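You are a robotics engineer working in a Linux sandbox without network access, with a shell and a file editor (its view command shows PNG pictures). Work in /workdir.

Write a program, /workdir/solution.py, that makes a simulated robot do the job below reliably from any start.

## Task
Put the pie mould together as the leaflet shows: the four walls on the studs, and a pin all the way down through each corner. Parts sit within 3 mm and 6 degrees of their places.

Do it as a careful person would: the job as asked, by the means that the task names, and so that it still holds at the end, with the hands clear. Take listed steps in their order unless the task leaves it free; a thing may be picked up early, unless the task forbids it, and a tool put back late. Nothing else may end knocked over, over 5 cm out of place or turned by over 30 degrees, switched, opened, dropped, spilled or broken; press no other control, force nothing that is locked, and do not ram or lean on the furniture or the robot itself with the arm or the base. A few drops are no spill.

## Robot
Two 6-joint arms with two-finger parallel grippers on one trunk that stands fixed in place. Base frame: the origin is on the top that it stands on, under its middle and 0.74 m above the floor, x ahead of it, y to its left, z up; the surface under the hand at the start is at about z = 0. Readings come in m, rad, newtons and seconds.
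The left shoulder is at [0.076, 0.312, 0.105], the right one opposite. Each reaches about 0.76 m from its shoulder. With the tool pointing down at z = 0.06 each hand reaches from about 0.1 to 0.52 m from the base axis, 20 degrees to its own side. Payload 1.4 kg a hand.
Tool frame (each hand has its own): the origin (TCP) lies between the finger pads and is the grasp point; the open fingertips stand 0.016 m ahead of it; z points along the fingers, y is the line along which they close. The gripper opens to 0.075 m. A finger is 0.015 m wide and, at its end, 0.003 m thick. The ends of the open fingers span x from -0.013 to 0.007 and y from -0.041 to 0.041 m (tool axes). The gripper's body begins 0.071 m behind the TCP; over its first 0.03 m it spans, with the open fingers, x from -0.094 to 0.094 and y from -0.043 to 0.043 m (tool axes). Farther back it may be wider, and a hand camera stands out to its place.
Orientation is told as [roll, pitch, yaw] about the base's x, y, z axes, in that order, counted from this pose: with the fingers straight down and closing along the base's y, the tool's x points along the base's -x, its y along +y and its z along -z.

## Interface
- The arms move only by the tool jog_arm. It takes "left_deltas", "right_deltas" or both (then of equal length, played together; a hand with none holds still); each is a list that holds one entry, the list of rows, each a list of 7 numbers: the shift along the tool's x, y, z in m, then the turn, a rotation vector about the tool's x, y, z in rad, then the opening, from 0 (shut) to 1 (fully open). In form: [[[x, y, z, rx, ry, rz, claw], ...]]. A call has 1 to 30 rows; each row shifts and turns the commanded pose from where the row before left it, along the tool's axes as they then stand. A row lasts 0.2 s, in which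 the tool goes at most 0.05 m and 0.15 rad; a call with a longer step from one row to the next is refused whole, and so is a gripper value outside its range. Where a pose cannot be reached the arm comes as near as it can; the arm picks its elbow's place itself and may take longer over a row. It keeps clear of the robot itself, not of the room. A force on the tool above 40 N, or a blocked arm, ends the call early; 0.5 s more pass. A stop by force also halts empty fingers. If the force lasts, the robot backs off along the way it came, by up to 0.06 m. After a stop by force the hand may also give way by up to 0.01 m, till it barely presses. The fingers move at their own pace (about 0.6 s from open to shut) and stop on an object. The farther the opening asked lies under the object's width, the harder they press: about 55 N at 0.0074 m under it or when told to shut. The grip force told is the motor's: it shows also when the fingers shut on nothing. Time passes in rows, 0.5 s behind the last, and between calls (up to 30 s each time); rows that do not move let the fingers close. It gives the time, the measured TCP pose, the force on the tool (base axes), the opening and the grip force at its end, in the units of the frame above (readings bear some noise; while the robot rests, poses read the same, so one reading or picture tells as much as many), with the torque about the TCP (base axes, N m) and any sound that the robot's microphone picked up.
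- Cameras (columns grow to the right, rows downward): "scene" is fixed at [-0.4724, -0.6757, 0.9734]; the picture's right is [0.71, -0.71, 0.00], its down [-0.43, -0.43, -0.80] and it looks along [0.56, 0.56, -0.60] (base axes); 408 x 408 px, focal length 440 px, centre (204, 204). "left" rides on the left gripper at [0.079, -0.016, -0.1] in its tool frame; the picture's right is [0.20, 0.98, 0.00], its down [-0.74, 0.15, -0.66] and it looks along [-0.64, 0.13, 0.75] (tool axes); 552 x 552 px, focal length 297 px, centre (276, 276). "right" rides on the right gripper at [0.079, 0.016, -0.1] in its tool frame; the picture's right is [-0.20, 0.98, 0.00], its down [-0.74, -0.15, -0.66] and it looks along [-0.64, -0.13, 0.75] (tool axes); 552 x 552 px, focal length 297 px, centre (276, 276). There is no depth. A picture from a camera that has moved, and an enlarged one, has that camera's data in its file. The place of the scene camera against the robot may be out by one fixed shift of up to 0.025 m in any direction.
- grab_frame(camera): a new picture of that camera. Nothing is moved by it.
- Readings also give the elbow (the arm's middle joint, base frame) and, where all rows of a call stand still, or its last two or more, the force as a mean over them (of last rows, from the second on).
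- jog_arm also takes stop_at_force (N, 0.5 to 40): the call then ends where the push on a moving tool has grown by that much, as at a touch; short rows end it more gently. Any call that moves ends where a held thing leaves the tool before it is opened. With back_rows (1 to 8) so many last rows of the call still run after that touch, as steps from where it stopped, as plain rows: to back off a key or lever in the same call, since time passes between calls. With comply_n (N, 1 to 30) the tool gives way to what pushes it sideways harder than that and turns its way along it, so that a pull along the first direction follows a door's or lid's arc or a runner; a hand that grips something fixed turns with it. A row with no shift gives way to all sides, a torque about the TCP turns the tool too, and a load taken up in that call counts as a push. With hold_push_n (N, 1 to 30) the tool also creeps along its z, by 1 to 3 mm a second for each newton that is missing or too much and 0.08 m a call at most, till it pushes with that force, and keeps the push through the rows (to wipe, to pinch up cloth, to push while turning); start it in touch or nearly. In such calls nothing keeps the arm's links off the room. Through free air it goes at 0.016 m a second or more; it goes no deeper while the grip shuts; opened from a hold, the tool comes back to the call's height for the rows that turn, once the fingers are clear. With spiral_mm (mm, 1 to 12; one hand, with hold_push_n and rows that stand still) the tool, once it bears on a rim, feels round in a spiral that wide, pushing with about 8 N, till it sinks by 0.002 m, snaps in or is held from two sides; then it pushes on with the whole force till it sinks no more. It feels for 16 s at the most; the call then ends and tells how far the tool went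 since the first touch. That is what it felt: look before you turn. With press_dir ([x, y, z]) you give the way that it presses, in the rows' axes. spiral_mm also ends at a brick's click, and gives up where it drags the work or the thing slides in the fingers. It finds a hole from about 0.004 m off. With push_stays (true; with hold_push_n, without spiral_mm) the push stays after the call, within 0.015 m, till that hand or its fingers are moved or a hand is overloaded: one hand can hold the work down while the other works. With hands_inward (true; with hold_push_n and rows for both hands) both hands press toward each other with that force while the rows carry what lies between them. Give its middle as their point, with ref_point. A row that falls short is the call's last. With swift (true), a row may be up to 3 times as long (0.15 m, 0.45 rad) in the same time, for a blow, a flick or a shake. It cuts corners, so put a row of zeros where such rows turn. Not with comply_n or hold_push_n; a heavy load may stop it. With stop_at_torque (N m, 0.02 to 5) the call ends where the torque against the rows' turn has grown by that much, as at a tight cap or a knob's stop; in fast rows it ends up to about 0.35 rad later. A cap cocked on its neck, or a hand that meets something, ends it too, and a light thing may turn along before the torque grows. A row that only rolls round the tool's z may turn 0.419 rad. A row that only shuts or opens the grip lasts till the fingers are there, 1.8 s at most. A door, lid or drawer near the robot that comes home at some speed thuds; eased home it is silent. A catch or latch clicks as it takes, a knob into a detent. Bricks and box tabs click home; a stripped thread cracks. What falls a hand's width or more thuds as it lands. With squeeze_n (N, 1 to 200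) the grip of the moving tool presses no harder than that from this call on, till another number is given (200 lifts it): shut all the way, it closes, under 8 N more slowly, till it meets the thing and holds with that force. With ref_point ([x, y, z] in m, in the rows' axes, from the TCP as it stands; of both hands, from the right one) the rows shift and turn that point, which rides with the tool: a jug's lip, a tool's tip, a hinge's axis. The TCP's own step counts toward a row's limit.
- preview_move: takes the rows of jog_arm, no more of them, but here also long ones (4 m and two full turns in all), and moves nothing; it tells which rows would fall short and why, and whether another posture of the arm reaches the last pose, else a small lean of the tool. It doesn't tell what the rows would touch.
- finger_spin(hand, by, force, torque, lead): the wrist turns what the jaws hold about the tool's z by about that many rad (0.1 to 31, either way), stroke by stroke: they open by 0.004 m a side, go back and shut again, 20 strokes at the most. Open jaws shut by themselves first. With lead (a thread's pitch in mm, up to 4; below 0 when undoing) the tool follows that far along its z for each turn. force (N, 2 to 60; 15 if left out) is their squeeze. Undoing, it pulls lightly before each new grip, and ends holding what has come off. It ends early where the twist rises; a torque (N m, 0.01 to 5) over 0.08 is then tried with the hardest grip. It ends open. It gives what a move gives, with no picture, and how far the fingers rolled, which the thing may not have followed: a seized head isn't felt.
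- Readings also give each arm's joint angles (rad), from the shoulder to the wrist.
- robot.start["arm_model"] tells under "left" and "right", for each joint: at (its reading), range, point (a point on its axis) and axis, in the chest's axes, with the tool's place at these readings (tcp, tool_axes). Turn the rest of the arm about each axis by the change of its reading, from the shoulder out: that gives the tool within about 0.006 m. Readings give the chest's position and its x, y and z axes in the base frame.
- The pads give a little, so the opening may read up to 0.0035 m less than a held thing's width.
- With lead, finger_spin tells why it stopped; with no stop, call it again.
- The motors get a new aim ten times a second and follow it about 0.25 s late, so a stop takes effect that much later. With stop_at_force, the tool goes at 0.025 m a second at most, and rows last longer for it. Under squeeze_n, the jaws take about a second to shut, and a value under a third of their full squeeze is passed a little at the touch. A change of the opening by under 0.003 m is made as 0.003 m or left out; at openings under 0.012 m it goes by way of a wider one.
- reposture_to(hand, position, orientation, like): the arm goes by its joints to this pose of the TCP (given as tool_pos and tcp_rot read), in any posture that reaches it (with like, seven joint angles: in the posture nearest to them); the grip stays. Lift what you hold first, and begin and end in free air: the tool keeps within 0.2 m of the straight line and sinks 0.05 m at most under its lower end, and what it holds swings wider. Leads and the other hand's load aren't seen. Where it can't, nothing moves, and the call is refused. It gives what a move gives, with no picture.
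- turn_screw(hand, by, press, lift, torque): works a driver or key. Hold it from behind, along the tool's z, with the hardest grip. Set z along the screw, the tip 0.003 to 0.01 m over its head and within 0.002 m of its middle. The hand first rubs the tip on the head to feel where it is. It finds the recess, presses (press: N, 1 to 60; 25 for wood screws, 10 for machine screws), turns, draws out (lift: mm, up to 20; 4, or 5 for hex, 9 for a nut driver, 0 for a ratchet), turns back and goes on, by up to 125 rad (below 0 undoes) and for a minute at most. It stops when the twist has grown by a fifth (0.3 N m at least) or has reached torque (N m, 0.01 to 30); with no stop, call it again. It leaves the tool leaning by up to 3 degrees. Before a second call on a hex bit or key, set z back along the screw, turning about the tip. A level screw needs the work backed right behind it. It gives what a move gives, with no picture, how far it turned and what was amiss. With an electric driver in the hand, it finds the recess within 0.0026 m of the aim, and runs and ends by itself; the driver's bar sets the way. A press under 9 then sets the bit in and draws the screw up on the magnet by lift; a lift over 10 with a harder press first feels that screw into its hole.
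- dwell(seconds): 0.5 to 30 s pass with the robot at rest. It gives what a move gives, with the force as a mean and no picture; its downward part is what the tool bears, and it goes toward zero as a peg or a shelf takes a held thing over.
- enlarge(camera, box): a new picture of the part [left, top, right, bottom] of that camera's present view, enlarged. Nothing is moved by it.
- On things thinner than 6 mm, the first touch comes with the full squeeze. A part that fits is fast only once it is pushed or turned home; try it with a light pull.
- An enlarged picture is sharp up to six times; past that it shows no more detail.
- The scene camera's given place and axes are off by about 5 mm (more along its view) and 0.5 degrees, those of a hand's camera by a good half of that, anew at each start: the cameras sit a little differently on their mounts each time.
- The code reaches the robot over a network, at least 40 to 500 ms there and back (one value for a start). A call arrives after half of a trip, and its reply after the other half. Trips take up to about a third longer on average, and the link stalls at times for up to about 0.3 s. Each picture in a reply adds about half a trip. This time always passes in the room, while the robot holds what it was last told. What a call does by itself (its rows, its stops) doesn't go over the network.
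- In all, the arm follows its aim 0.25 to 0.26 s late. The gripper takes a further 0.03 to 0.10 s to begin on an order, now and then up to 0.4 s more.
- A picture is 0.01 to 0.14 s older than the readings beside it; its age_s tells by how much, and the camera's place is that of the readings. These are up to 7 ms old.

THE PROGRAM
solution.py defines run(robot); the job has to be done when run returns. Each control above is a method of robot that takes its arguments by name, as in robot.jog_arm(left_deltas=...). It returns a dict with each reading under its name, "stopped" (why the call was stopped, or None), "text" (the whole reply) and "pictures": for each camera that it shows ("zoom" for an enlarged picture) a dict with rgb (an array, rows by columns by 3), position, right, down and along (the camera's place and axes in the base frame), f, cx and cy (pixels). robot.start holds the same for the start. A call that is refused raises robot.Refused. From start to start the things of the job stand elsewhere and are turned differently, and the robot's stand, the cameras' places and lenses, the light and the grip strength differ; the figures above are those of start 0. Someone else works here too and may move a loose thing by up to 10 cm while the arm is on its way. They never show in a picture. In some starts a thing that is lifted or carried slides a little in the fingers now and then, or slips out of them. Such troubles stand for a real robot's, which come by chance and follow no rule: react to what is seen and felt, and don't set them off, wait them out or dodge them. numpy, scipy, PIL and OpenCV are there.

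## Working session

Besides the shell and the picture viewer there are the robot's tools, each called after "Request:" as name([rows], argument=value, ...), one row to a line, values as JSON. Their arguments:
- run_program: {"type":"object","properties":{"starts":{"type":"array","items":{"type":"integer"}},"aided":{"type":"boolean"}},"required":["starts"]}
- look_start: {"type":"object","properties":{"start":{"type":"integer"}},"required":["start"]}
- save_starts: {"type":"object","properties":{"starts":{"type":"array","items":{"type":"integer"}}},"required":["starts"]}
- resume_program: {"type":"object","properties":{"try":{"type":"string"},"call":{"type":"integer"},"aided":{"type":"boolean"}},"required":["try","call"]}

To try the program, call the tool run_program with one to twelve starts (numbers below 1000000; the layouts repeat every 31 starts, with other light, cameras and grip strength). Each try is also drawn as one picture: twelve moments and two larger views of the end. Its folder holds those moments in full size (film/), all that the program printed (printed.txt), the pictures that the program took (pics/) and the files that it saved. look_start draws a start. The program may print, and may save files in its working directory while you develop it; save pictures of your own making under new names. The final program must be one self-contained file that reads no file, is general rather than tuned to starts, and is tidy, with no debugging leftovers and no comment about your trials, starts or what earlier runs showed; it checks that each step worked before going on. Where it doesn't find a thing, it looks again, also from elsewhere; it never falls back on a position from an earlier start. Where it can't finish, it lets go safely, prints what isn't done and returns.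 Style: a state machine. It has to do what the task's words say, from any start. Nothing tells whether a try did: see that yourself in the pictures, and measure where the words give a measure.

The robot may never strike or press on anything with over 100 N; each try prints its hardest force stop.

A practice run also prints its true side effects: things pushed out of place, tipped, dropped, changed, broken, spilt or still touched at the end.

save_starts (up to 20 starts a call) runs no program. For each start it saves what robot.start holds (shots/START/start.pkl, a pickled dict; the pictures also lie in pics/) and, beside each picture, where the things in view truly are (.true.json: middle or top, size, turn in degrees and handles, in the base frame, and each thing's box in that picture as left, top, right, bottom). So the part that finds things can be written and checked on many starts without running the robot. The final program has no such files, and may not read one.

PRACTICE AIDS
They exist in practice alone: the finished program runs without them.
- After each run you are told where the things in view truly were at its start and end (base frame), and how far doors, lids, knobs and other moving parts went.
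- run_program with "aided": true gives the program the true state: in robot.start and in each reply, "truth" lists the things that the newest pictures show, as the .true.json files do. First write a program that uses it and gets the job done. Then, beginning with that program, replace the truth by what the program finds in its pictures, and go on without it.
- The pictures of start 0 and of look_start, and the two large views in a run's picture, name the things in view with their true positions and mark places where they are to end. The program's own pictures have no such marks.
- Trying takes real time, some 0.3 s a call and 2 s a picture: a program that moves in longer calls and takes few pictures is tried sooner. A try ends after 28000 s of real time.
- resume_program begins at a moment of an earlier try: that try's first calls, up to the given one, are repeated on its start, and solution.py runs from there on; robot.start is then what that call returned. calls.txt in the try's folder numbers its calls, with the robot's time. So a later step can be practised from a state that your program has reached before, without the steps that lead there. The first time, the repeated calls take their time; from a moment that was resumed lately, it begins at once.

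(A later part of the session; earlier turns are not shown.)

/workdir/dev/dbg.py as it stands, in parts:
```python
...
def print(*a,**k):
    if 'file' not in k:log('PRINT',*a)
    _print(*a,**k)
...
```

```bash
cd /workdir; cat src/h_job.py; cat dev/dbg.py
```

```text
# ------------------------------------------------------------------ the job, as a state machine

SURVEY = np.array([(-0.8, -0.25, 1.75, 1.45, 0.0, 0.0), (-0.03, -0.22, 1.63, 1.4, 0.76, -1.82),
                   (0.79, -0.56, 2.08, 1.47, 0.76, -1.83), (0.95, -0.2, 1.76, 1.49, 0.61, -1.37),
                   (0.01, -0.29, 1.7, 1.48, -0.69, 1.58), (-0.31, -0.06, 1.67, 1.46, -0.69, 1.86),
                   (-0.92, -0.36, 1.52, 1.47, -0.32, 1.81)])
# Heights over its place at which a part is lined up by eye, how closely, and how it goes on down.
PAUSES = {LONG_WALL: (0.018, 0.018), SHORT_WALL: (0.034, 0.016), PIN: (0.062, 0.062)}
ALIGNED = {LONG_WALL: 0.9 * MM, SHORT_WALL: 0.9 * MM, PIN: 1.2 * MM}
PRESS = 0.003
DESCENT = {LONG_WALL: (-PRESS,), SHORT_WALL: (-PRESS,), PIN: (0.038, 0.012, -PRESS)}
FINGER_POINTS = np.array([(0, 0, 0.016), (0.02, 0, 0), (-0.02, 0, 0)])
PATIENCE = 4  # setbacks with a part in the hand, before it is put down and taken anew
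MOST_SETBACKS, MOST_STATES = 25, 220


class Job:
    """The states are the methods from survey to give_up; each returns the next one."""

    def __init__(self, robot):
        self.scene = Scene(robot)
        self.rig, self.belief, self.planner = self.scene.rig, self.scene.belief, Planner(self.scene)
        self.step, self.place, self.searches = None, None, 0

    def run(self):
        state, passed, setbacks = self.survey, 0, 0
        while state and setbacks < MOST_SETBACKS + 4:
            if (passed > MOST_STATES or setbacks >= MOST_SETBACKS) and state != self.finish:
                state = self.give_up
            try:
                state, passed = state(), passed + 1
            except (Setback, self.rig.robot.Refused) as trouble:
                print(f'Setback in {state.__name__}: {trouble}.')
                state, setbacks = self.recover, setbacks + 1
        undone = [f'{len(self.scene.free_slots(shape))} of {count} {NAMES[shape]}s'
                  for shape, count in NEEDED.items() if self.scene.free_slots(shape)]
        print('Not in place: ' + ', '.join(undone) if undone else 'The pie mould is put together.')

    def survey(self):
        """Look over the whole table with both hands' cameras, from other places each time."""
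        arms, views = self.rig.arms, []
        if self.scene.bodies:
            for arm in arms:
                self.park(arm)
        else:
            self.rig.play({arm: [arm.q - (0, 0.3, 0, 0, 0, 0)] for arm in arms})
        for arm in arms:
            self.rig.set_opening(arm, 0)
        for q in SURVEY + (REST - SURVEY) * self.scene.rng.uniform(0, 0.25 * min(self.searches, 1), SURVEY.shape):
            self.rig.play({arm: [mirrored(arm, q)] for arm in arms})
            views += [self.scene.capture(arm) for arm in arms]
        self.rig.play({arm: [mirrored(arm, REST)] for arm in arms})
        self.searches += 1
        self.scene.discover(views)
        return self.inspect if self.scene.fitted() else self.choose

    def choose(self):
        """Take the leaflet's steps in their order, but first clear the mould of loose parts."""
        missing, due = self.scene.missing(), self.scene.due()
        if missing and self.searches < 2:
            return self.survey
        if due is None:
            return self.inspect
        loose = [part for part in self.scene.every(*NEEDED) if part.slot is None]
        parts = [part for part in loose if part.shape is due]
        if FLOOR in missing or not parts:
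            self.searches = 1
            raise Setback(f'a {NAMES[FLOOR if FLOOR in missing else due]} is not to be seen')
        parts = [part for part in loose if self.scene.in_mould(part)][:1] or parts
        self.step = self.planner.next_step(parts, self.scene.free_slots(parts[0].shape))
        return self.fetch

    def fetch(self):
        """Look closely at the part, take it and lift it."""
        part, arm = self.step.part, self.step.arm
        self.park(self.rig.other(arm))
        if not self.spot(arm, part, corners(part)):
            self.lose(part)
        self.step = self.planner.next_step([part], [self.step.slot])
        arm = self.step.arm
        self.park(self.rig.other(arm))
        self.grasp(arm, part, self.step.grip)
        lifted = pick_way(arm, part.shape, arm.pose)[-1]
        if part.shape is PIN and self.step.grip.upright:
            self.ease_out(arm, part)
        self.rig.glide(arm, lifted)
        return self.carry

    def carry(self):
        """See how the part sits in the fingers, and decide what the hand can do with it."""
        arm, part = self.step.arm, self.step.part
        if not (self.look(arm, [part], corners(part))[part].seen or self.spot(self.rig.other(arm), part, corners(part))):
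            return self.set_aside
        if part.shape is not self.scene.due():
            return self.set_aside
        if not self.step.grip.upright:
            return self.hand_over
        options = []
        for slot in self.scene.free_slots(part.shape):
            costs, places = self.planner.slot_costs(arm, part, slot, inv(part.local)[None])
            options.append((costs[0] + 5 * (slot != self.step.slot), slot, places[0]))
        cost, slot, self.place = min(options, key=lambda option: option[0])
        if cost == np.inf or (slot != self.step.slot and part.shape in WALLS and cost > DETOUR):
            return self.set_aside
        self.step.slot = slot
        return self.line_up

    def hand_over(self):
        """Pass a part that was lying to the other hand, which takes it from its top."""
        giver, part, width = self.step.arm, self.step.part, self.step.grip.width
        taker, meeting = self.rig.other(giver), self.planner.meeting(self.step, inv(part.local))
        if meeting is None:
            return self.set_aside
        posture, grip = meeting
        self.park(taker)
        self.travel(giver, posture)
        self.look(giver, [part])
        if not self.spot(taker, part, corners(part)):
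            return self.set_aside
        self.grasp(taker, part, grip)
        self.step.arm, self.step.grip = taker, grip
        self.let_go(giver, width + 0.016)
        self.park(giver)
        return self.carry

    def set_aside(self):
        """Put the part down on a free spot, to take it anew."""
        self.put_down()
        return self.choose

    def line_up(self):
        """Bring the part over its place and line it up there, watched by both cameras."""
        arm, part, floor = self.step.arm, self.step.part, self.scene.floor
        helper, (first, last) = self.rig.other(arm), PAUSES[part.shape]
        guides = [floor] + (self.scene.hinge_walls(self.place) if part.shape is PIN else [])
        for wall in guides[1:]:
            self.belief.loosen(wall, SEATED[wall.shape] / 2)
        self.travel(arm, arm.solve(self.tool_over(HOVER[part.shape])))
        self.look(arm, guides + [part])
        if self.misalignment(HOVER[part.shape]) > 0.015:
            return self.carry
        self.descend(first + 0.004, 0.01)
        lane = arm.solve(np.array([*backed(self.tool_over(0), 0, 1), self.tool_over(0.04)]))
        self.rig.settle(arm, self.tool_over(first), self.aim_points(), ALIGNED[part.shape])
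        if not self.spot(helper, part, apply(part.pose, AIM_POINTS[part.shape]), guides, lane):
            raise Setback(f'the {NAMES[part.shape]} is not to be seen in the fingers')
        self.look(arm, guides + [part], apply(part.pose, AIM_POINTS[part.shape]))
        for _ in range(5):
            if self.misalignment(last) > 0.015:
                raise Setback(f'the {NAMES[part.shape]} or the mould has moved')
            if self.misalignment(last) < ALIGNED[part.shape]:
                break
            self.rig.settle(arm, self.tool_over(last), self.aim_points(), 0.6 * MM)
            self.watch_both(guides)
        return self.lower

    def lower(self):
        """Lower the part into its place, and let go once it is down."""
        arm, part, floor = self.step.arm, self.step.part, self.scene.floor
        for height in DESCENT[part.shape]:
            self.descend(height)
            if height == DESCENT[PIN][0]:
                self.watch_both([floor])
                if self.misalignment(height) > 0.006:
                    raise Setback('the pin has missed the hole')
        self.belief.loosen(floor, PUSHED / 150)
        if part.shape in WALLS:
            self.watch_both([floor])
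            if self.scene.berth(part, floor, SLOTS[part.shape], 1.5) is None:
                raise Setback(f'the {NAMES[part.shape]} does not sit on the studs')
        self.belief.put(part, floor, self.place, SEATED[part.shape])
        self.let_go(arm, RELEASE)
        return self.check

    def check(self):
        """See that the part sits in its place now that the fingers are off it."""
        part, helper = self.step.part, self.rig.other(self.step.arm)
        if not self.sitting(helper, [part]):
            self.examine(helper, part)
        part.slot = self.step.slot
        return self.choose

    def inspect(self):
        """Go over all fitted parts again."""
        doubtful = self.scene.fitted()
        for arm in self.rig.arms:
            if doubtful:
                self.park(self.rig.other(arm))
                self.watch(arm, doubtful, np.vstack([corners(part) for part in doubtful]))
                sitting = self.sitting(arm, doubtful)
                doubtful = [part for part in doubtful if part not in sitting]
        for part in doubtful:
            self.examine(max(self.rig.arms, key=lambda arm: arm.side * part.pose[Y, 3]), part)
        return self.choose if any(map(self.scene.free_slots, NEEDED)) else self.finish

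    def finish(self):
        """Take the hands clear."""
        for arm in self.rig.arms:
            self.park(arm)

    def recover(self):
        """Get clear of everything, and go on with what the hands still hold."""
        self.get_clear()
        if not any(arm.load for arm in self.rig.arms):
            return self.choose
        part, grip = self.step.part, self.step.grip
        self.belief.put(part, self.step.arm, grip.flat(part.local), grip.doubt)
        self.step.setbacks += 1
        if self.step.setbacks < PATIENCE:
            return self.carry
        grip.cost += 0.5
        return self.set_aside

    def give_up(self):
        self.get_clear()
        if any(arm.load for arm in self.rig.arms):
            self.step.setbacks += PATIENCE
            self.put_down()
        return self.finish

    # Looks that the states share.

    def look(self, arm, bodies, points=None):
        """Take a picture, enlarged around the points, and fit the bodies in it."""
        view = self.scene.capture(arm, points)
        return {body: self.scene.observe(view, body) for body in bodies}

    def watch(self, arm, bodies, points, keep_off=None, shun=()):
        self.rig.set_opening(arm, 0)
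        posture = self.planner.viewpoint(arm, bodies, points, keep_off, shun)
        if posture is not None:
            self.travel(arm, posture)

    def spot(self, arm, part, points, guides=(), keep_off=None):
        """Look at a part, from elsewhere too if need be, and tell whether it was seen."""
        bodies, shun = [*guides, part], []
        holder = [part.parent] if part.parent in self.scene.bodies and part.parent not in guides else []
        for attempt in range(3):
            self.watch(arm, bodies, points, keep_off, shun)
            if self.look(arm, holder + bodies, None if attempt == 1 else points)[part].seen:
                return True
            shun.append(arm.camera.pose[:3, 3])
        return False

    def watch_both(self, guides):
        arm, part = self.step.arm, self.step.part
        points = apply(part.pose, AIM_POINTS[part.shape])
        fits = [self.look(each, guides + [part], points) for each in (self.rig.other(arm), arm)]
        for body in (self.scene.floor, part):
            if not any(fit[body].seen for fit in fits):
                raise Setback(f'the {NAMES[body.shape]} is not where it should be')

    def sitting(self, arm, parts):
        """Those of the parts that a new picture shows all the way down in their places."""
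        view = self.scene.capture(arm, np.vstack([corners(part) for part in parts]))
        self.scene.observe(view, self.scene.floor)
        return [part for part in parts if self.scene.sits(view, part)]

    def examine(self, arm, part):
        """Look closely at a part that should sit in its place, from several sides if need be."""
        self.park(self.rig.other(arm))
        shun = []
        for _ in range(3):
            self.watch(arm, [self.scene.floor, part], corners(part), shun=shun)
            if self.sitting(arm, [part]):
                return
            shun.append(arm.camera.pose[:3, 3])
        part.slot = None
        self.belief.loosen(part, STUCK[part.shape] + ASKEW / 4)
        raise Setback(f'the {NAMES[part.shape]} does not sit in its place')

    def lose(self, part):
        self.scene.forget(part)
        self.searches = 0
        raise Setback(f'the {NAMES[part.shape]} is not where it was')

    # Moves that the states share.

    def tool_over(self, height):
        """The tool's pose with the held part at this height over its place."""
        shape, aside = self.step.part.shape, (0, 0)
        if shape is SHORT_WALL and height > 0.03:
            aside = 0.006 * self.place[:2, Y]  # clear of the long walls' ends
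        if shape is PIN:
            walls = [wall for wall in self.scene.hinge_walls(self.place) if wall.shape is SHORT_WALL or height < 0.03]
            aside = self.scene.lead_in(self.place, walls)
        return self.scene.floor.pose @ shift(*aside, height) @ self.place @ inv(self.step.part.local)

    def descend(self, height, step=0.004):
        arm, T = self.step.arm, self.tool_over(height)
        self.rig.glide(arm, T, step)
        if self.rig.miss(arm, T, self.aim_points())[:, Z].mean() > 0.008:
            raise Setback(f'the {NAMES[self.step.part.shape]} does not go down')

    def aim_points(self):
        return apply(self.step.part.local, AIM_POINTS[self.step.part.shape])

    def misalignment(self, height):
        return norm(self.rig.miss(self.step.arm, self.tool_over(height), self.aim_points())[:, :2]).max()

    def travel(self, arm, goal):
        """Go through free air, and send an idle other arm out of the way if need be."""
        if joint_room(goal) < 0:
            raise Setback(f'the {arm.name} arm cannot reach that far')
        self.rig.drop_trim(arm)
        other = self.rig.other(arm)
        may_yield = other.load is None and not np.array_equal(goal, mirrored(arm, REST))
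        if may_yield and self.planner.gaps(arm, goal[None], arm.hand(), [], self.planner.volume(other)) < 0.03:
            self.park(other)
        try:
            path = self.planner.route(arm, goal)
        except Setback:
            if not may_yield:
                raise
            self.park(other)
            path = self.planner.route(arm, goal)
        self.rig.play({arm: np.repeat(path, 2, 0)}, 0.6 if arm.load else 1.0)

    def park(self, arm):
        if norm(self.rig.aimed(arm) - mirrored(arm, REST)) > 0.05:
            self.travel(arm, mirrored(arm, REST))

    def grasp(self, arm, part, grip):
        """Come at the part along the fingers, look once more, and shut them on it."""
        self.rig.set_opening(arm, grip.opening)
        self.travel(arm, arm.solve(pick_way(arm, part.shape, part.pose @ grip.pose)[2]))
        fit = self.look(arm, [part])[part]
        T, near, stand_off, _ = pick_way(arm, part.shape, part.pose @ grip.pose, grip.upright)
        off = norm(self.rig.miss(arm, stand_off, FINGER_POINTS)).max()
        if off > 0.015 or (fit.count > 25 and fit.quality < 0.33):
            raise Setback(f'the {NAMES[part.shape]} has moved')
        self.rig.settle(arm, near, FINGER_POINTS, 1.5 * MM)
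        self.rig.glide(arm, T @ shift(z=PRESS * grip.grounded), 0.006)
        if not grip.grounded:
            self.rig.settle(arm, T, FINGER_POINTS, 1.2 * MM)
        self.rig.grip(arm, 0)
        if not self.rig.holds(arm) or abs(self.rig.width[arm] - grip.width) > 5 * MM:
            grip.cost += 0.5
            self.let_go(arm, grip.opening)
            raise Setback(f'the fingers missed the {NAMES[part.shape]}')
        self.belief.put(part, arm, grip.flat(inv(T) @ part.pose), grip.doubt)
        arm.load, self.rig.other(arm).load = part, None

    def ease_out(self, arm, pin):
        """Rock a pin as it rises; wedged in its hole, it would lift the board and weigh the arm down."""
        low, high = arm.pose, shift(z=0.022) @ arm.pose
        for attempt in range(3):
            if attempt:
                self.rig.glide(arm, low)
            self.rig.rock(arm, (pin.pose @ shift(z=-0.052))[:3, 3], 0.012)
            self.rig.glide(arm, high)
            if self.rig.miss(arm, high, FINGER_POINTS)[:, Z].mean() > -0.004:
                break

    def let_go(self, arm, opening):
        arm.load = None
        self.rig.grip(arm, opening)
        self.rig.glide(arm, arm.pose @ shift(z=-STAND_OFF))

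    def put_down(self):
        """Put the held part on a free spot or, if that has failed again and again, right below."""
        arm, part = self.step.arm, self.step.part
        if self.step.setbacks < 2 * PATIENCE:
            place = self.planner.spare_place(self.step)
            self.travel(arm, arm.solve(shift(z=HOVER[part.shape]) @ place @ inv(part.local)))
            self.spot(self.rig.other(arm), part, corners(part))
            height = 0.038 if part.shape is PIN else 0.012
            self.rig.settle(arm, shift(z=height) @ place @ inv(part.local), self.aim_points(), 1 * MM)
        else:
            place = self.planner.landing(arm)
        self.rig.glide(arm, shift(z=-PRESS) @ place @ inv(part.local), 0.004)
        self.belief.put(part, None, place, spread(2, 2))
        self.let_go(arm, self.step.grip.width + RELEASE)

    def get_clear(self):
        """Open empty hands and draw them back, then lift what is held out of harm's way."""
        for arm in sorted(self.rig.arms, key=lambda arm: arm.load is not None):
            if arm.load and not self.rig.holds(arm):
                part, arm.load = arm.load, None
                self.lose(part)
            if arm.load is None and self.rig.holds(arm):
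                self.rig.grip(arm, self.rig.width[arm] + RELEASE)
            if self.planner.gaps(arm, arm.q[None], arm.hand(), self.scene.besides(arm.load)) < 0.012:
                ways = shift(z=np.array([0.07, 0.035])) @ arm.pose if arm.load else backed(arm.pose, 1, 0.5)
                for way in ways[joint_room(arm.solve(ways)) > 0.01][:1]:
                    self.rig.glide(arm, way)


def run(robot):
    Job(robot).run()


# ---- development logging
import pickle, time, traceback
LOG=open('log.txt','w');DUMP=[];CLOCK=[0.];TR={}
def log(*a):print('%6.1f'%CLOCK[0],*a,file=LOG,flush=True)
def tw(T):return ' '.join('%.1f'%v for v in to_twist(T)/[MM,MM,MM,DEG,DEG,DEG])
def nm(b):return NAMES[b.shape].replace('mould ','').replace(' wall','')+str(b.block[0]//6-8)
def key(sh):return [k for k in NAMES].index(sh)
def wrap(cls,name,after=None,before=None):
    f=getattr(cls,name)
    def g(*a,**k):
        x=before(*a,**k) if before else None
        r=f(*a,**k)
        if after:after(r,x,*a,**k)
        return r
    g.__name__=name;setattr(cls,name,g)
def _cap(v,x,sc,arm,points=None):
    v.n=len(DUMP);DUMP.append(dict(png=cv2.imencode('.png',v.rgb)[1],f=v.f,c=v.centre+.5,free=cv2.imencode('.png',v.free)[1],arm=arm.name,state=v.state,t=CLOCK[0],truth=TR.get('t'),obs=[]))
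wrap(Scene,'capture',_cap)
def _ob0(sc,v,b,slack=None):return b.pose,v.arm.camera.pose,sc.belief.doubt(v.arm.camera,b),[(key(o.shape),o.pose) for o in sc.besides(b)],[(key(o.shape),o.local) for o in sc.fitted()]
QUIET=[False]
def _ob(f,x,sc,v,b,slack=None):
    DUMP[v.n]['obs'].append(dict(shape=key(b.shape),prior=x[0],cam=x[1],cov=x[2],screens=x[3],fitted=x[4],pose=f.pose,q=f.quality,n=f.count,slack=slack,held=isinstance(b.parent,Arm)))
    if not QUIET[0]:log('   v%d %s x%.1f %s q%.2f n%d%s d[%s]'%(v.n,v.arm.name[0],v.f/297,nm(b),f.quality,f.count,'' if f.seen else ' UNSEEN',tw(inv(x[0])@f.pose)),('hold[%s]'%tw(b.local@JOB.step.grip.pose)) if isinstance(b.parent,Arm) else '')
wrap(Scene,'observe',_ob,_ob0)
def _d1(r,x,sc,*a,**k):
    QUIET[0]=False
    for b in sc.bodies:log('   found',nm(b),corners(b).mean(0).round(3),'yaw %.0f tilt %.0f'%(heading(b.pose)/DEG,np.arctan2(b.pose[2,1],b.pose[2,2])/DEG),b.slot,'on',b.parent and nm(b.parent))
wrap(Scene,'discover',_d1,lambda *a,**k:QUIET.__setitem__(0,True))
def _ti(r,x,rig,reply):
    CLOCK[0]=reply['time_s'];rig.last=reply
    if reply['stopped']:log('   STOP',reply['stopped'])
wrap(Rig,'_take_in',_ti)
def _gl(r,x,rig,arm,T,*a,**k):log('   glide',arm.name[0],'miss',((arm.pose-T)[:3,3]*1000).round(1),'%.1fdeg'%(size_of(inv(T)@arm.pose)[1]/DEG),'F',np.round(rig.last[arm.name+'_contact_force']))
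wrap(Rig,'glide',_gl)
wrap(Job,'grasp',None,lambda j,arm,part,g:log('  grasp',arm.name,nm(part),'grip[%s]'%tw(g.pose),g.opening,'up' if g.upright else 'gnd' if g.grounded else 'flange'))
wrap(Rig,'grip',lambda r,x,rig,arm,o,**k:log('   grip',arm.name[0],o,'->',rig.last[arm.name+'_grip_width'],rig.last[arm.name+'_gripper_force']))
wrap(Planner,'route',lambda r,x,p,arm,goal:log('   route',arm.name[0],len(r),goal.round(2)))
def _so(r,x,sc,part,holder,places,*a):
    if holder.shape is FLOOR and not QUIET[0]:T=inv(holder.pose)@part.pose;S=min(places,key=lambda S:norm((S-T)[:3,3]));log('   berth',nm(part),r,tw(inv(S)@T))
wrap(Scene,'berth',_so)
_fs=fit_shape;LF=[None]
def fit_shape(*a):LF[0]=_fs(*a);return LF[0]
def _sits(r,x,sc,v,p):
    f=LF[0];log('   sits v%d'%v.n,nm(p),r,'q%.2f n%d d[%s] spin %.0f'%(f.quality,f.count,tw(inv(p.pose)@f.pose),heading(p.local)/DEG))
    DUMP[v.n]['obs'].append(dict(shape=key(p.shape),prior=p.pose,cam=v.pose,cov=None,screens=[(key(o.shape),o.pose) for o in sc.besides(p)],fitted=[],pose=f.pose,q=f.quality,n=f.count,slack=None,held=False))
wrap(Scene,'sits',_sits)
def _st(name):
    def b(j):
        s=j.step;log(name.upper(),*([nm(s.part),s.arm.name,'slot',s.slot,'cost %.1f'%s.cost,'grip[%s]'%tw(s.grip.pose),s.grip.opening] if s and name in('fetch','line_up','hand_over','set_aside') else []))
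    return b
for _n in('survey','fetch','hand_over','set_aside','line_up','lower','check','inspect','recover','give_up','finish'):wrap(Job,_n,None,_st(_n))
_print=print
def print(*a,**k):
    if 'file' not in k:log('PRINT',*a)
    _print(*a,**k)
class Proxy:
    def __init__(s,r):s.r=r;s.start=r.start;s.Refused=r.Refused;s.n=0
    def __getattr__(s,name):
        def call(**k):
            r=getattr(s.r,name)(**k);s.n+=1;TR['t']=r.get('truth')
            if 'sound' in r.get('text','').lower() or 'hear' in r.get('text','').lower():log('   SOUND',[l for l in r['text'].splitlines() if 'sound' in l.lower() or 'hear' in l.lower()])
            return r
        return call
def run(robot):
    global JOB
    JOB=Job(Proxy(robot))
    try:JOB.run()
    except Exception:log(traceback.format_exc());_print(traceback.format_exc()[-600:])
    finally:
        log('cpu',time.process_time());pickle.dump(DUMP,open('dump.pkl','wb'))
```

```bash
cd /workdir; cat tmp/probe_prev.py | tail -40; cat dev/lib.py; python - <<'E'
import pickle,re,collections
P=pickle.load(open('runs/019_start27/prev.pkl','rb'))
print(len(P))
for p in P[:6]: print(p[0],p[1][-1].round(2),p[2],p[3])
c=collections.Counter(re.sub(r'[-\d.]+','#',p[3]['text'])[:260] for p in P)
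for k,v in c.most_common(25):print(v,repr(k))
E
```

```text
def run(robot):
    import pickle
    sc=Scene(robot);rig=sc.rig;rng=np.random.default_rng(1);out=[]
    rig.play({arm:[arm.q-(0,.3,0,0,0,0),mirrored(arm,REST)] for arm in rig.arms})
    for k in range(900):
        arm=rig.arms[k%2]
        for _ in range(1000):
            q=rng.uniform((-2,-1.3,1.7,-.3,-1.1,-2),(2,.6,3.0,1.5,1.1,2))
            T=forward(arm.side,q)
            if T[2,3]>0 and T[2,2]<0 and (norm(T[:2,3]-(.06,.3*arm.side))<.2 or norm(T[:2,3])<.18):break
        qs=np.linspace(rig.aimed(arm),q,17);Ts=forward(arm.side,qs)
        rows=[[*to_twist(s).tolist(),1.0 if k%4<2 else 0.0] for s in inv(Ts[:-1])@Ts[1:]]
        try:r=robot.preview_move(**{arm.name+'_deltas':[rows]});r={a:b for a,b in r.items() if a!='pictures'}
        except robot.Refused as e:r={'text':'REFUSED '+str(e)}
        out.append((arm.side,qs,rows[0][6],r))
    pickle.dump(out,open('prev.pkl','wb'))
import sys,pickle,glob,time,json
sys.path.insert(0,'/workdir');from tools_mont import mont
for _f in sorted(glob.glob('/workdir/src/[a-y]_*.py')): exec(compile(open(_f).read(),_f,'exec'))
cv2.setNumThreads(1);np.set_printoptions(precision=4,suppress=True,linewidth=200)
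def picpose(p): return pose(Rotation.from_matrix(np.c_[p['right'],p['down'],p['along']]),p['position'])
def readpose(r,h): return pose(Rotation.from_euler('xyz',r[h+'_tcp_rot']),r[h+'_tool_pos'])@TOOL_DOWN
def draw(v,items,scale=1,mask=True):
    im=v.rgb[...,::-1].copy()
    if mask: im[(v.free>0)&(cv2.erode(v.free,np.ones((3,3),np.uint8))==0)]=(255,0,255)
    im=cv2.resize(im,None,fx=scale,fy=scale,interpolation=cv2.INTER_CUBIC)
    for it in items:
        sh,T,col=it[:3];o=Outline(v,sh,T,it[3] if len(it)>3 else ())
        for a,b in zip((o.pixels+.5)*scale-.5,o.normals):
            t=np.array([b[1],-b[0]])*1.2;cv2.line(im,tuple(((a-t)*16).astype(int).tolist()),tuple(((a+t)*16).astype(int).tolist()),col,1,cv2.LINE_AA,4)
    return im
class Replay:
    class Refused(Exception):pass
    def __init__(s,path): s.log=pickle.load(open(path,'rb'));s.start=s.log[0][2];s.i=1
    def __getattr__(s,name):
        def call(**kw):
            n,k,r=s.log[s.i];assert n==name,(n,name,s.i);s.i+=1;return r
        return call
def truths(log):
    out=[]
    for n,k,r in log:
        for t in r.get('truth') or []:
            if 'mould' in t['name'] and not any(u['name']==t['name'] and norm(np.array(u['centre'])-t['centre'])<.02 for u in out):out.append(t)
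    return out
def true_pose(t):
    n=t['name'];c=np.array(t['centre']);y=t['yaw']*DEG
    if 'floor' in n:return shift(c[0],c[1],c[2]-.0085)@turn(Z,y)
    if 'board' in n:return shift(*c[:2])@turn(Z,y+np.pi/2)
    if 'pin' in n:return shift(*c)@turn(Z,y)@shift(z=.0275)
    if 'leaflet' in n:return shift(*c[:2])@turn(Z,y+np.pi/2)@shift(x=-.0965)
    return shift(*c)@turn(Z,y+np.pi)@turn(X,t.get('tilt',0)*DEG)@shift(0,-.008,-.031)
class Fake:
    def __init__(s,shape,pose):s.shape,s.pose=shape,pose
def fakeviews(s,K={}):
    if not K:K.update(pickle.load(open('/workdir/tmp/t6.pkl','rb')))
    log=pickle.load(open(f'/workdir/runs/009_start{s}/rec.pkl','rb'));pics=[list(r['pictures'].values())[0] for n,k,r in log if n=='grab_frame'];V=[]
    for p,(T,rgb,free) in zip(pics,K[s]):
        a=Fake(None,None);a.q=0;a.camera=Fake(None,T);v=View(p,a);v.free=free;V.append(v)
    return V,truths(log)
SH=list(NAMES)
def getview(d,cam=None):
    a=Fake(None,None);a.camera=Fake(None,np.eye(4) if cam is None else cam)
    v=View(dict(rgb=cv2.imdecode(d['png'],1),f=d['f'],cx=d['c'][0],cy=d['c'][1]),a,d['state']);v.free=cv2.imdecode(d['free'],0);return v
def scr(o):return [Fake(SH[k],T) for k,T in o['screens']]
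def loadrun(r):return pickle.load(open(f'/workdir/runs/{r}/dump.pkl','rb'))
def overlay(d,scale=1,which='pose',lines=True):
    v=getview(d);im=draw(v,[],scale)
    for o in d['obs'] if lines else []:
        v.pose=o['cam'];L=Outline(v,SH[o['shape']],o[which],scr(o));col=[(255,255,0),(0,255,0),(0,255,255),(0,0,255),(0,255,0),(0,255,0),(0,255,0)][o['shape']]
        for a in (L.pixels+.5)*scale-.5:cv2.circle(im,tuple((a*16).astype(int).tolist()),10,col,-1,cv2.LINE_AA,4)
    return im
900
1 [ 0.05  0.51  1.89  1.41 -0.41 -0.31] 1.0 {'stopped': None, 'text': 'every row is in reach', 'every row is in reach': '', 'truth': [{'name': 'mould floor', 'centre': [0.392, -0.058, 0.009], 'size': [0.234, 0.12, 0.017], 'yaw': 173.0, 'tilt': 0, 'foot_top_z': [0.0, 0.017]}, {'name': 'long mould wall', 'centre': [0.353, 0.274, 0.043], 'size': [0.209, 0.019, 0.062], 'yaw': -92.0, 'tilt': 0, 'foot_top_z': [0.012, 0.074]}, {'name': 'short mould wall', 'centre': [0.223, 0.156, 0.022], 'size': [0.098, 0.019, 0.062], 'yaw': 2.0, 'tilt': 90, 'foot_top_z': [0.012, 0.031]}, {'name': 'mould pin', 'centre': [0.264, 0.313, 0.051], 'size': [0.024, 0.01, 0.079], 'yaw': -92.0, 'tilt': 2, 'foot_top_z': [0.012, 0.091]}, {'name': 'mould pin', 'centre': [0.225, 0.364, 0.051], 'size': [0.024, 0.01, 0.079], 'yaw': -92.0, 'tilt': 2, 'foot_top_z': [0.012, 0.091]}, {'name': 'long mould wall', 'centre': [0.423, -0.246, 0.043], 'size': [0.209, 0.019, 0.062], 'yaw': 147.0, 'tilt': 0, 'foot_top_z': [0.012, 0.074]}, {'name': 'dark mould parts board', 'centre': [0.331, -0.337, 0.021], 'size': [0.26, 0.29, 0.042], 'yaw': -95.0, 'tilt': 0, 'foot_top_z': [0.0, 0.042]}, {'name': 'pale mould parts board', 'centre': [0.302, 0.276, 0.021], 'size': [0.26, 0.29, 0.042], 'yaw': -92.0, 'tilt': 0, 'foot_top_z': [0.0, 0.042]}, {'name':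 'press leaflet', 'centre': [0.135, -0.419, -0.179], 'size': [0.42, 0.193, 0.265], 'yaw': 180.0, 'tilt': 0, 'foot_top_z': [-0.312, -0.047]}]}
-1 [ 1.85  0.08  2.4   0.2  -0.75  1.88] 1.0 {'stopped': None, 'text': "right hand would fall short: row 13, 14, 15, 16 (row 13: the arm would meet the robot's body; short by 0.053 m and 0.122 rad; no clear posture reaches the last pose from here)", 'right hand would fall short': "row 13, 14, 15, 16 (row 13: the arm would meet the robot's body; short by 0.053 m and 0.122 rad; no clear posture reaches the last pose from here)", 'truth': [{'name': 'mould floor', 'centre': [0.392, -0.058, 0.009], 'size': [0.234, 0.12, 0.017], 'yaw': 173.0, 'tilt': 0, 'foot_top_z': [0.0, 0.017]}, {'name': 'long mould wall', 'centre': [0.353, 0.274, 0.043], 'size': [0.209, 0.019, 0.062], 'yaw': -92.0, 'tilt': 0, 'foot_top_z': [0.012, 0.074]}, {'name': 'short mould wall', 'centre': [0.223, 0.156, 0.022], 'size': [0.098, 0.019, 0.062], 'yaw': 2.0, 'tilt': 90, 'foot_top_z': [0.012, 0.031]}, {'name': 'mould pin', 'centre': [0.264, 0.313, 0.051], 'size': [0.024, 0.01, 0.079], 'yaw': -92.0, 'tilt': 2, 'foot_top_z': [0.012, 0.091]}, {'name': 'mould pin', 'centre': [0.225, 0.364, 0.051], 'size': [0.024, 0.01, 0.079], 'yaw': -92.0, 'tilt': 2, 'foot_top_z': [0.012, 0.091]}, {'name': 'long mould wall', 'centre': [0.423, -0.246, 0.043], 'size': [0.209, 0.019, 0.062], 'yaw': 147.0, 'tilt': 0, 'foot_top_z': [0.012, 0.074]}, {'name': 'dark mould parts board', 'centre': [0.331, -0.337, 0.021], 'size': [0.26, 0.29, 0.042], 'yaw': -95.0, 'tilt': 0, 'foot_top_z': [0.0, 0.042]}, {'name': 'pale mould parts board', 'centre': [0.302, 0.276, 0.021], 'size': [0.26, 0.29, 0.042], 'yaw': -92.0, 'tilt': 0, 'foot_top_z': [0.0, 0.042]}, {'name': 'press leaflet', 'centre': [0.135, -0.419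, -0.179], 'size': [0.42, 0.193, 0.265], 'yaw': 180.0, 'tilt': 0, 'foot_top_z': [-0.312, -0.047]}]}
1 [ 0.06 -1.08  2.51  1.1   0.25  1.67] 0.0 {'stopped': None, 'text': 'every row is in reach', 'every row is in reach': '', 'truth': [{'name': 'mould floor', 'centre': [0.392, -0.058, 0.009], 'size': [0.234, 0.12, 0.017], 'yaw': 173.0, 'tilt': 0, 'foot_top_z': [0.0, 0.017]}, {'name': 'long mould wall', 'centre': [0.353, 0.274, 0.043], 'size': [0.209, 0.019, 0.062], 'yaw': -92.0, 'tilt': 0, 'foot_top_z': [0.012, 0.074]}, {'name': 'short mould wall', 'centre': [0.223, 0.156, 0.022], 'size': [0.098, 0.019, 0.062], 'yaw': 2.0, 'tilt': 90, 'foot_top_z': [0.012, 0.031]}, {'name': 'mould pin', 'centre': [0.264, 0.313, 0.051], 'size': [0.024, 0.01, 0.079], 'yaw': -92.0, 'tilt': 2, 'foot_top_z': [0.012, 0.091]}, {'name': 'mould pin', 'centre': [0.225, 0.364, 0.051], 'size': [0.024, 0.01, 0.079], 'yaw': -92.0, 'tilt': 2, 'foot_top_z': [0.012, 0.091]}, {'name': 'long mould wall', 'centre': [0.423, -0.246, 0.043], 'size': [0.209, 0.019, 0.062], 'yaw': 147.0, 'tilt': 0, 'foot_top_z': [0.012, 0.074]}, {'name': 'dark mould parts board', 'centre': [0.331, -0.337, 0.021], 'size': [0.26, 0.29, 0.042], 'yaw': -95.0, 'tilt': 0, 'foot_top_z': [0.0, 0.042]}, {'name': 'pale mould parts board', 'centre': [0.302, 0.276, 0.021], 'size': [0.26, 0.29, 0.042], 'yaw': -92.0, 'tilt': 0, 'foot_top_z': [0.0, 0.042]}, {'name': 'press leaflet', 'centre': [0.135, -0.419, -0.179], 'size': [0.42, 0.193, 0.265], 'yaw': 180.0, 'tilt': 0, 'foot_top_z': [-0.312, -0.047]}]}
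-1 [ 0.37 -0.81  2.79  0.62  0.02  1.01] 0.0 {'stopped': None, 'text': 'every row is in reach', 'every row is in reach': '', 'truth': [{'name': 'mould floor', 'centre': [0.392, -0.058, 0.009], 'size': [0.234, 0.12, 0.017], 'yaw': 173.0, 'tilt': 0, 'foot_top_z': [0.0, 0.017]}, {'name': 'long mould wall', 'centre': [0.353, 0.274, 0.043], 'size': [0.209, 0.019, 0.062], 'yaw': -92.0, 'tilt': 0, 'foot_top_z': [0.012, 0.074]}, {'name': 'short mould wall', 'centre': [0.223, 0.156, 0.022], 'size': [0.098, 0.019, 0.062], 'yaw': 2.0, 'tilt': 90, 'foot_top_z': [0.012, 0.031]}, {'name': 'mould pin', 'centre': [0.264, 0.313, 0.051], 'size': [0.024, 0.01, 0.079], 'yaw': -92.0, 'tilt': 2, 'foot_top_z': [0.012, 0.091]}, {'name': 'mould pin', 'centre': [0.225, 0.364, 0.051], 'size': [0.024, 0.01, 0.079], 'yaw': -92.0, 'tilt': 2, 'foot_top_z': [0.012, 0.091]}, {'name': 'long mould wall', 'centre': [0.423, -0.246, 0.043], 'size': [0.209, 0.019, 0.062], 'yaw': 147.0, 'tilt': 0, 'foot_top_z': [0.012, 0.074]}, {'name': 'dark mould parts board', 'centre': [0.331, -0.337, 0.021], 'size': [0.26, 0.29, 0.042], 'yaw': -95.0, 'tilt': 0, 'foot_top_z': [0.0, 0.042]}, {'name': 'pale mould parts board', 'centre': [0.302, 0.276, 0.021], 'size': [0.26, 0.29, 0.042], 'yaw': -92.0, 'tilt': 0, 'foot_top_z': [0.0, 0.042]}, {'name': 'press leaflet', 'centre': [0.135, -0.419, -0.179], 'size': [0.42, 0.193, 0.265], 'yaw': 180.0, 'tilt': 0, 'foot_top_z': [-0.312, -0.047]}]}
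1 [-1.41  0.26  2.59  1.12 -0.68  1.21] 1.0 {'stopped': None, 'text': "left hand would fall short: row 14, 15, 16 (row 14: the arm would meet the robot's body; short by 0.009 m and 0.192 rad; no clear posture reaches the last pose from here; it does with the tool turned by [-0.209, 0.384, 0.279] rad about the base axes)", 'left hand would fall short': "row 14, 15, 16 (row 14: the arm would meet the robot's body; short by 0.009 m and 0.192 rad; no clear posture reaches the last pose from here; it does with the tool turned by [-0.209, 0.384, 0.279] rad about the base axes)", 'truth': [{'name': 'mould floor', 'centre': [0.392, -0.058, 0.009], 'size': [0.234, 0.12, 0.017], 'yaw': 173.0, 'tilt': 0, 'foot_top_z': [0.0, 0.017]}, {'name': 'long mould wall', 'centre': [0.353, 0.274, 0.043], 'size': [0.209, 0.019, 0.062], 'yaw': -92.0, 'tilt': 0, 'foot_top_z': [0.012, 0.074]}, {'name': 'short mould wall', 'centre': [0.223, 0.156, 0.022], 'size': [0.098, 0.019, 0.062], 'yaw': 2.0, 'tilt': 90, 'foot_top_z': [0.012, 0.031]}, {'name': 'mould pin', 'centre': [0.264, 0.313, 0.051], 'size': [0.024, 0.01, 0.079], 'yaw': -92.0, 'tilt': 2, 'foot_top_z': [0.012, 0.091]}, {'name': 'mould pin', 'centre': [0.225, 0.364, 0.051], 'size': [0.024, 0.01, 0.079], 'yaw': -92.0, 'tilt': 2, 'foot_top_z': [0.012, 0.091]}, {'name': 'long mould wall', 'centre': [0.423, -0.246, 0.043], 'size': [0.209, 0.019, 0.062], 'yaw': 147.0, 'tilt': 0, 'foot_top_z': [0.012, 0.074]}, {'name': 'dark mould parts board', 'centre': [0.331, -0.337, 0.021], 'size': [0.26, 0.29, 0.042], 'yaw': -95.0, 'tilt': 0, 'foot_top_z': [0.0, 0.042]}, {'name': 'pale mould parts board', 'centre': [0.302, 0.276, 0.021], 'size': [0.26, 0.29, 0.042], 'yaw': -92.0, 'tilt': 0, 'foot_top_z': [0.0, 0.042]}, {'name': 'press leaflet', 'centre': [0.135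, -0.419, -0.179], 'size': [0.42, 0.193, 0.265], 'yaw': 180.0, 'tilt': 0, 'foot_top_z': [-0.312, -0.047]}]}
-1 [-1.23 -1.15  2.81  1.25  0.83 -0.11] 1.0 {'stopped': None, 'text': "right hand would fall short: row 8, 9, 10, 11, 12, 13, 14, 15, 16 (row 8: the arm would meet the robot's body; short by 0.015 m and 0.052 rad; no clear posture reaches the last pose from here)", 'right hand would fall short': "row 8, 9, 10, 11, 12, 13, 14, 15, 16 (row 8: the arm would meet the robot's body; short by 0.015 m and 0.052 rad; no clear posture reaches the last pose from here)", 'truth': [{'name': 'mould floor', 'centre': [0.392, -0.058, 0.009], 'size': [0.234, 0.12, 0.017], 'yaw': 173.0, 'tilt': 0, 'foot_top_z': [0.0, 0.017]}, {'name': 'long mould wall', 'centre': [0.353, 0.274, 0.043], 'size': [0.209, 0.019, 0.062], 'yaw': -92.0, 'tilt': 0, 'foot_top_z': [0.012, 0.074]}, {'name': 'short mould wall', 'centre': [0.223, 0.156, 0.022], 'size': [0.098, 0.019, 0.062], 'yaw': 2.0, 'tilt': 90, 'foot_top_z': [0.012, 0.031]}, {'name': 'mould pin', 'centre': [0.264, 0.313, 0.051], 'size': [0.024, 0.01, 0.079], 'yaw': -92.0, 'tilt': 2, 'foot_top_z': [0.012, 0.091]}, {'name': 'mould pin', 'centre': [0.225, 0.364, 0.051], 'size': [0.024, 0.01, 0.079], 'yaw': -92.0, 'tilt': 2, 'foot_top_z': [0.012, 0.091]}, {'name': 'long mould wall', 'centre': [0.423, -0.246, 0.043], 'size': [0.209, 0.019, 0.062], 'yaw': 147.0, 'tilt': 0, 'foot_top_z': [0.012, 0.074]}, {'name': 'dark mould parts board', 'centre': [0.331, -0.337, 0.021], 'size': [0.26, 0.29, 0.042], 'yaw': -95.0, 'tilt': 0, 'foot_top_z': [0.0, 0.042]}, {'name': 'pale mould parts board', 'centre': [0.302, 0.276, 0.021], 'size': [0.26, 0.29, 0.042], 'yaw': -92.0, 'tilt': 0, 'foot_top_z': [0.0, 0.042]}, {'name': 'press leaflet', 'centre': [0.135, -0.419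, -0.179], 'size': [0.42, 0.193, 0.265], 'yaw': 180.0, 'tilt': 0, 'foot_top_z': [-0.312, -0.047]}]}
454 'every row is in reach'
33 "left hand would fall short: row #, #, #, #, #, #, #, # (row #: the arm would meet the robot's body; short by # m and # rad; no clear posture reaches the last pose from here)"
22 "right hand would fall short: row #, #, #, #, #, #, #, #, # (row #: the arm would meet the robot's body; short by # m and # rad; no clear posture reaches the last pose from here)"
21 "left hand would fall short: row # (row #: the arm would meet the robot's body; short by # m and # rad; no clear posture reaches the last pose from here; it does with the tool turned by [#, #, #] rad about the base axes)"
19 "left hand would fall short: row #, #, #, #, #, #, #, #, # (row #: the arm would meet the robot's body; short by # m and # rad; no clear posture reaches the last pose from here)"
18 "right hand would fall short: row # (row #: the arm would meet the robot's body; short by # m and # rad; no clear posture reaches the last pose from here; it does with the tool turned by [#, #, #] rad about the base axes)"
17 "right hand would fall short: row #, #, #, #, #, #, #, # (row #: the arm would meet the robot's body; short by # m and # rad; no clear posture reaches the last pose from here)"
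17 "left hand would fall short: row #, # (row #: the arm would meet the robot's body; short by # m and # rad; no clear posture reaches the last pose from here; it does with the tool turned by [#, #, #] rad about the base axes)"
15 "right hand would fall short: row #, #, #, #, #, #, # (row #: the arm would meet the robot's body; short by # m and # rad; no clear posture reaches the last pose from here)"
15 "left hand would fall short: row #, #, #, #, #, #, # (row #: the arm would meet the robot's body; short by # m and # rad; no clear posture reaches the last pose from here)"
15 "right hand would fall short: row #, #, #, #, #, #, #, #, #, # (row #: the arm would meet the robot's body; short by # m and # rad; no clear posture reaches the last pose from here)"
14 "left hand would fall short: row #, #, #, #, #, # (row #: the arm would meet the robot's body; short by # m and # rad; no clear posture reaches the last pose from here)"
13 "left hand would fall short: row #, #, # (row #: the arm would meet the robot's body; short by # m and # rad; no clear posture reaches the last pose from here; it does with the tool turned by [#, #, #] rad about the base axes)"
13 "right hand would fall short: row #, #, #, #, #, # (row #: the arm would meet the robot's body; short by # m and # rad; no clear posture reaches the last pose from here)"
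13 "right hand would fall short: row #, #, #, #, # (row #: the arm would meet the robot's body; short by # m and # rad; no clear posture reaches the last pose from here)"
13 "right hand would fall short: row #, #, # (row #: the arm would meet the robot's body; short by # m and # rad; no clear posture reaches the last pose from here; it does with the tool turned by [#, #, #] rad about the base axes)"
13 "left hand would fall short: row #, #, #, #, #, #, #, #, #, # (row #: the arm would meet the robot's body; short by # m and # rad; no clear posture reaches the last pose from here)"
12 "left hand would fall short: row #, #, # (row #: the arm would meet the robot's body; short by # m and # rad; no clear posture reaches the last pose from here)"
11 "right hand would fall short: row #, # (row #: the arm would meet the robot's body; short by # m and # rad; no clear posture reaches the last pose from here)"
11 "right hand would fall short: row #, # (row #: the arm would meet the robot's body; short by # m and # rad; no clear posture reaches the last pose from here; it does with the tool turned by [#, #, #] rad about the base axes)"
11 "right hand would fall short: row #, #, #, #, #, # (row #: the arm would meet the robot's body; short by # m and # rad; no clear posture reaches the last pose from here; it does with the tool turned by [#, #, #] rad about the base axes)"
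10 "left hand would fall short: row #, # (row #: the arm would meet the robot's body; short by # m and # rad; no clear posture reaches the last pose from here)"
10 "right hand would fall short: row # (row #: the arm would meet the robot's body; short by # m and # rad; no clear posture reaches the last pose from here)"
10 "right hand would fall short: row #, #, #, # (row #: the arm would meet the robot's body; short by # m and # rad; no clear posture reaches the last pose from here; it does with the tool turned by [#, #, #] rad about the base axes)"
10 "left hand would fall short: row #, #, #, #, # (row #: the arm would meet the robot's body; short by # m and # rad; no clear posture reaches the last pose from here)"
```

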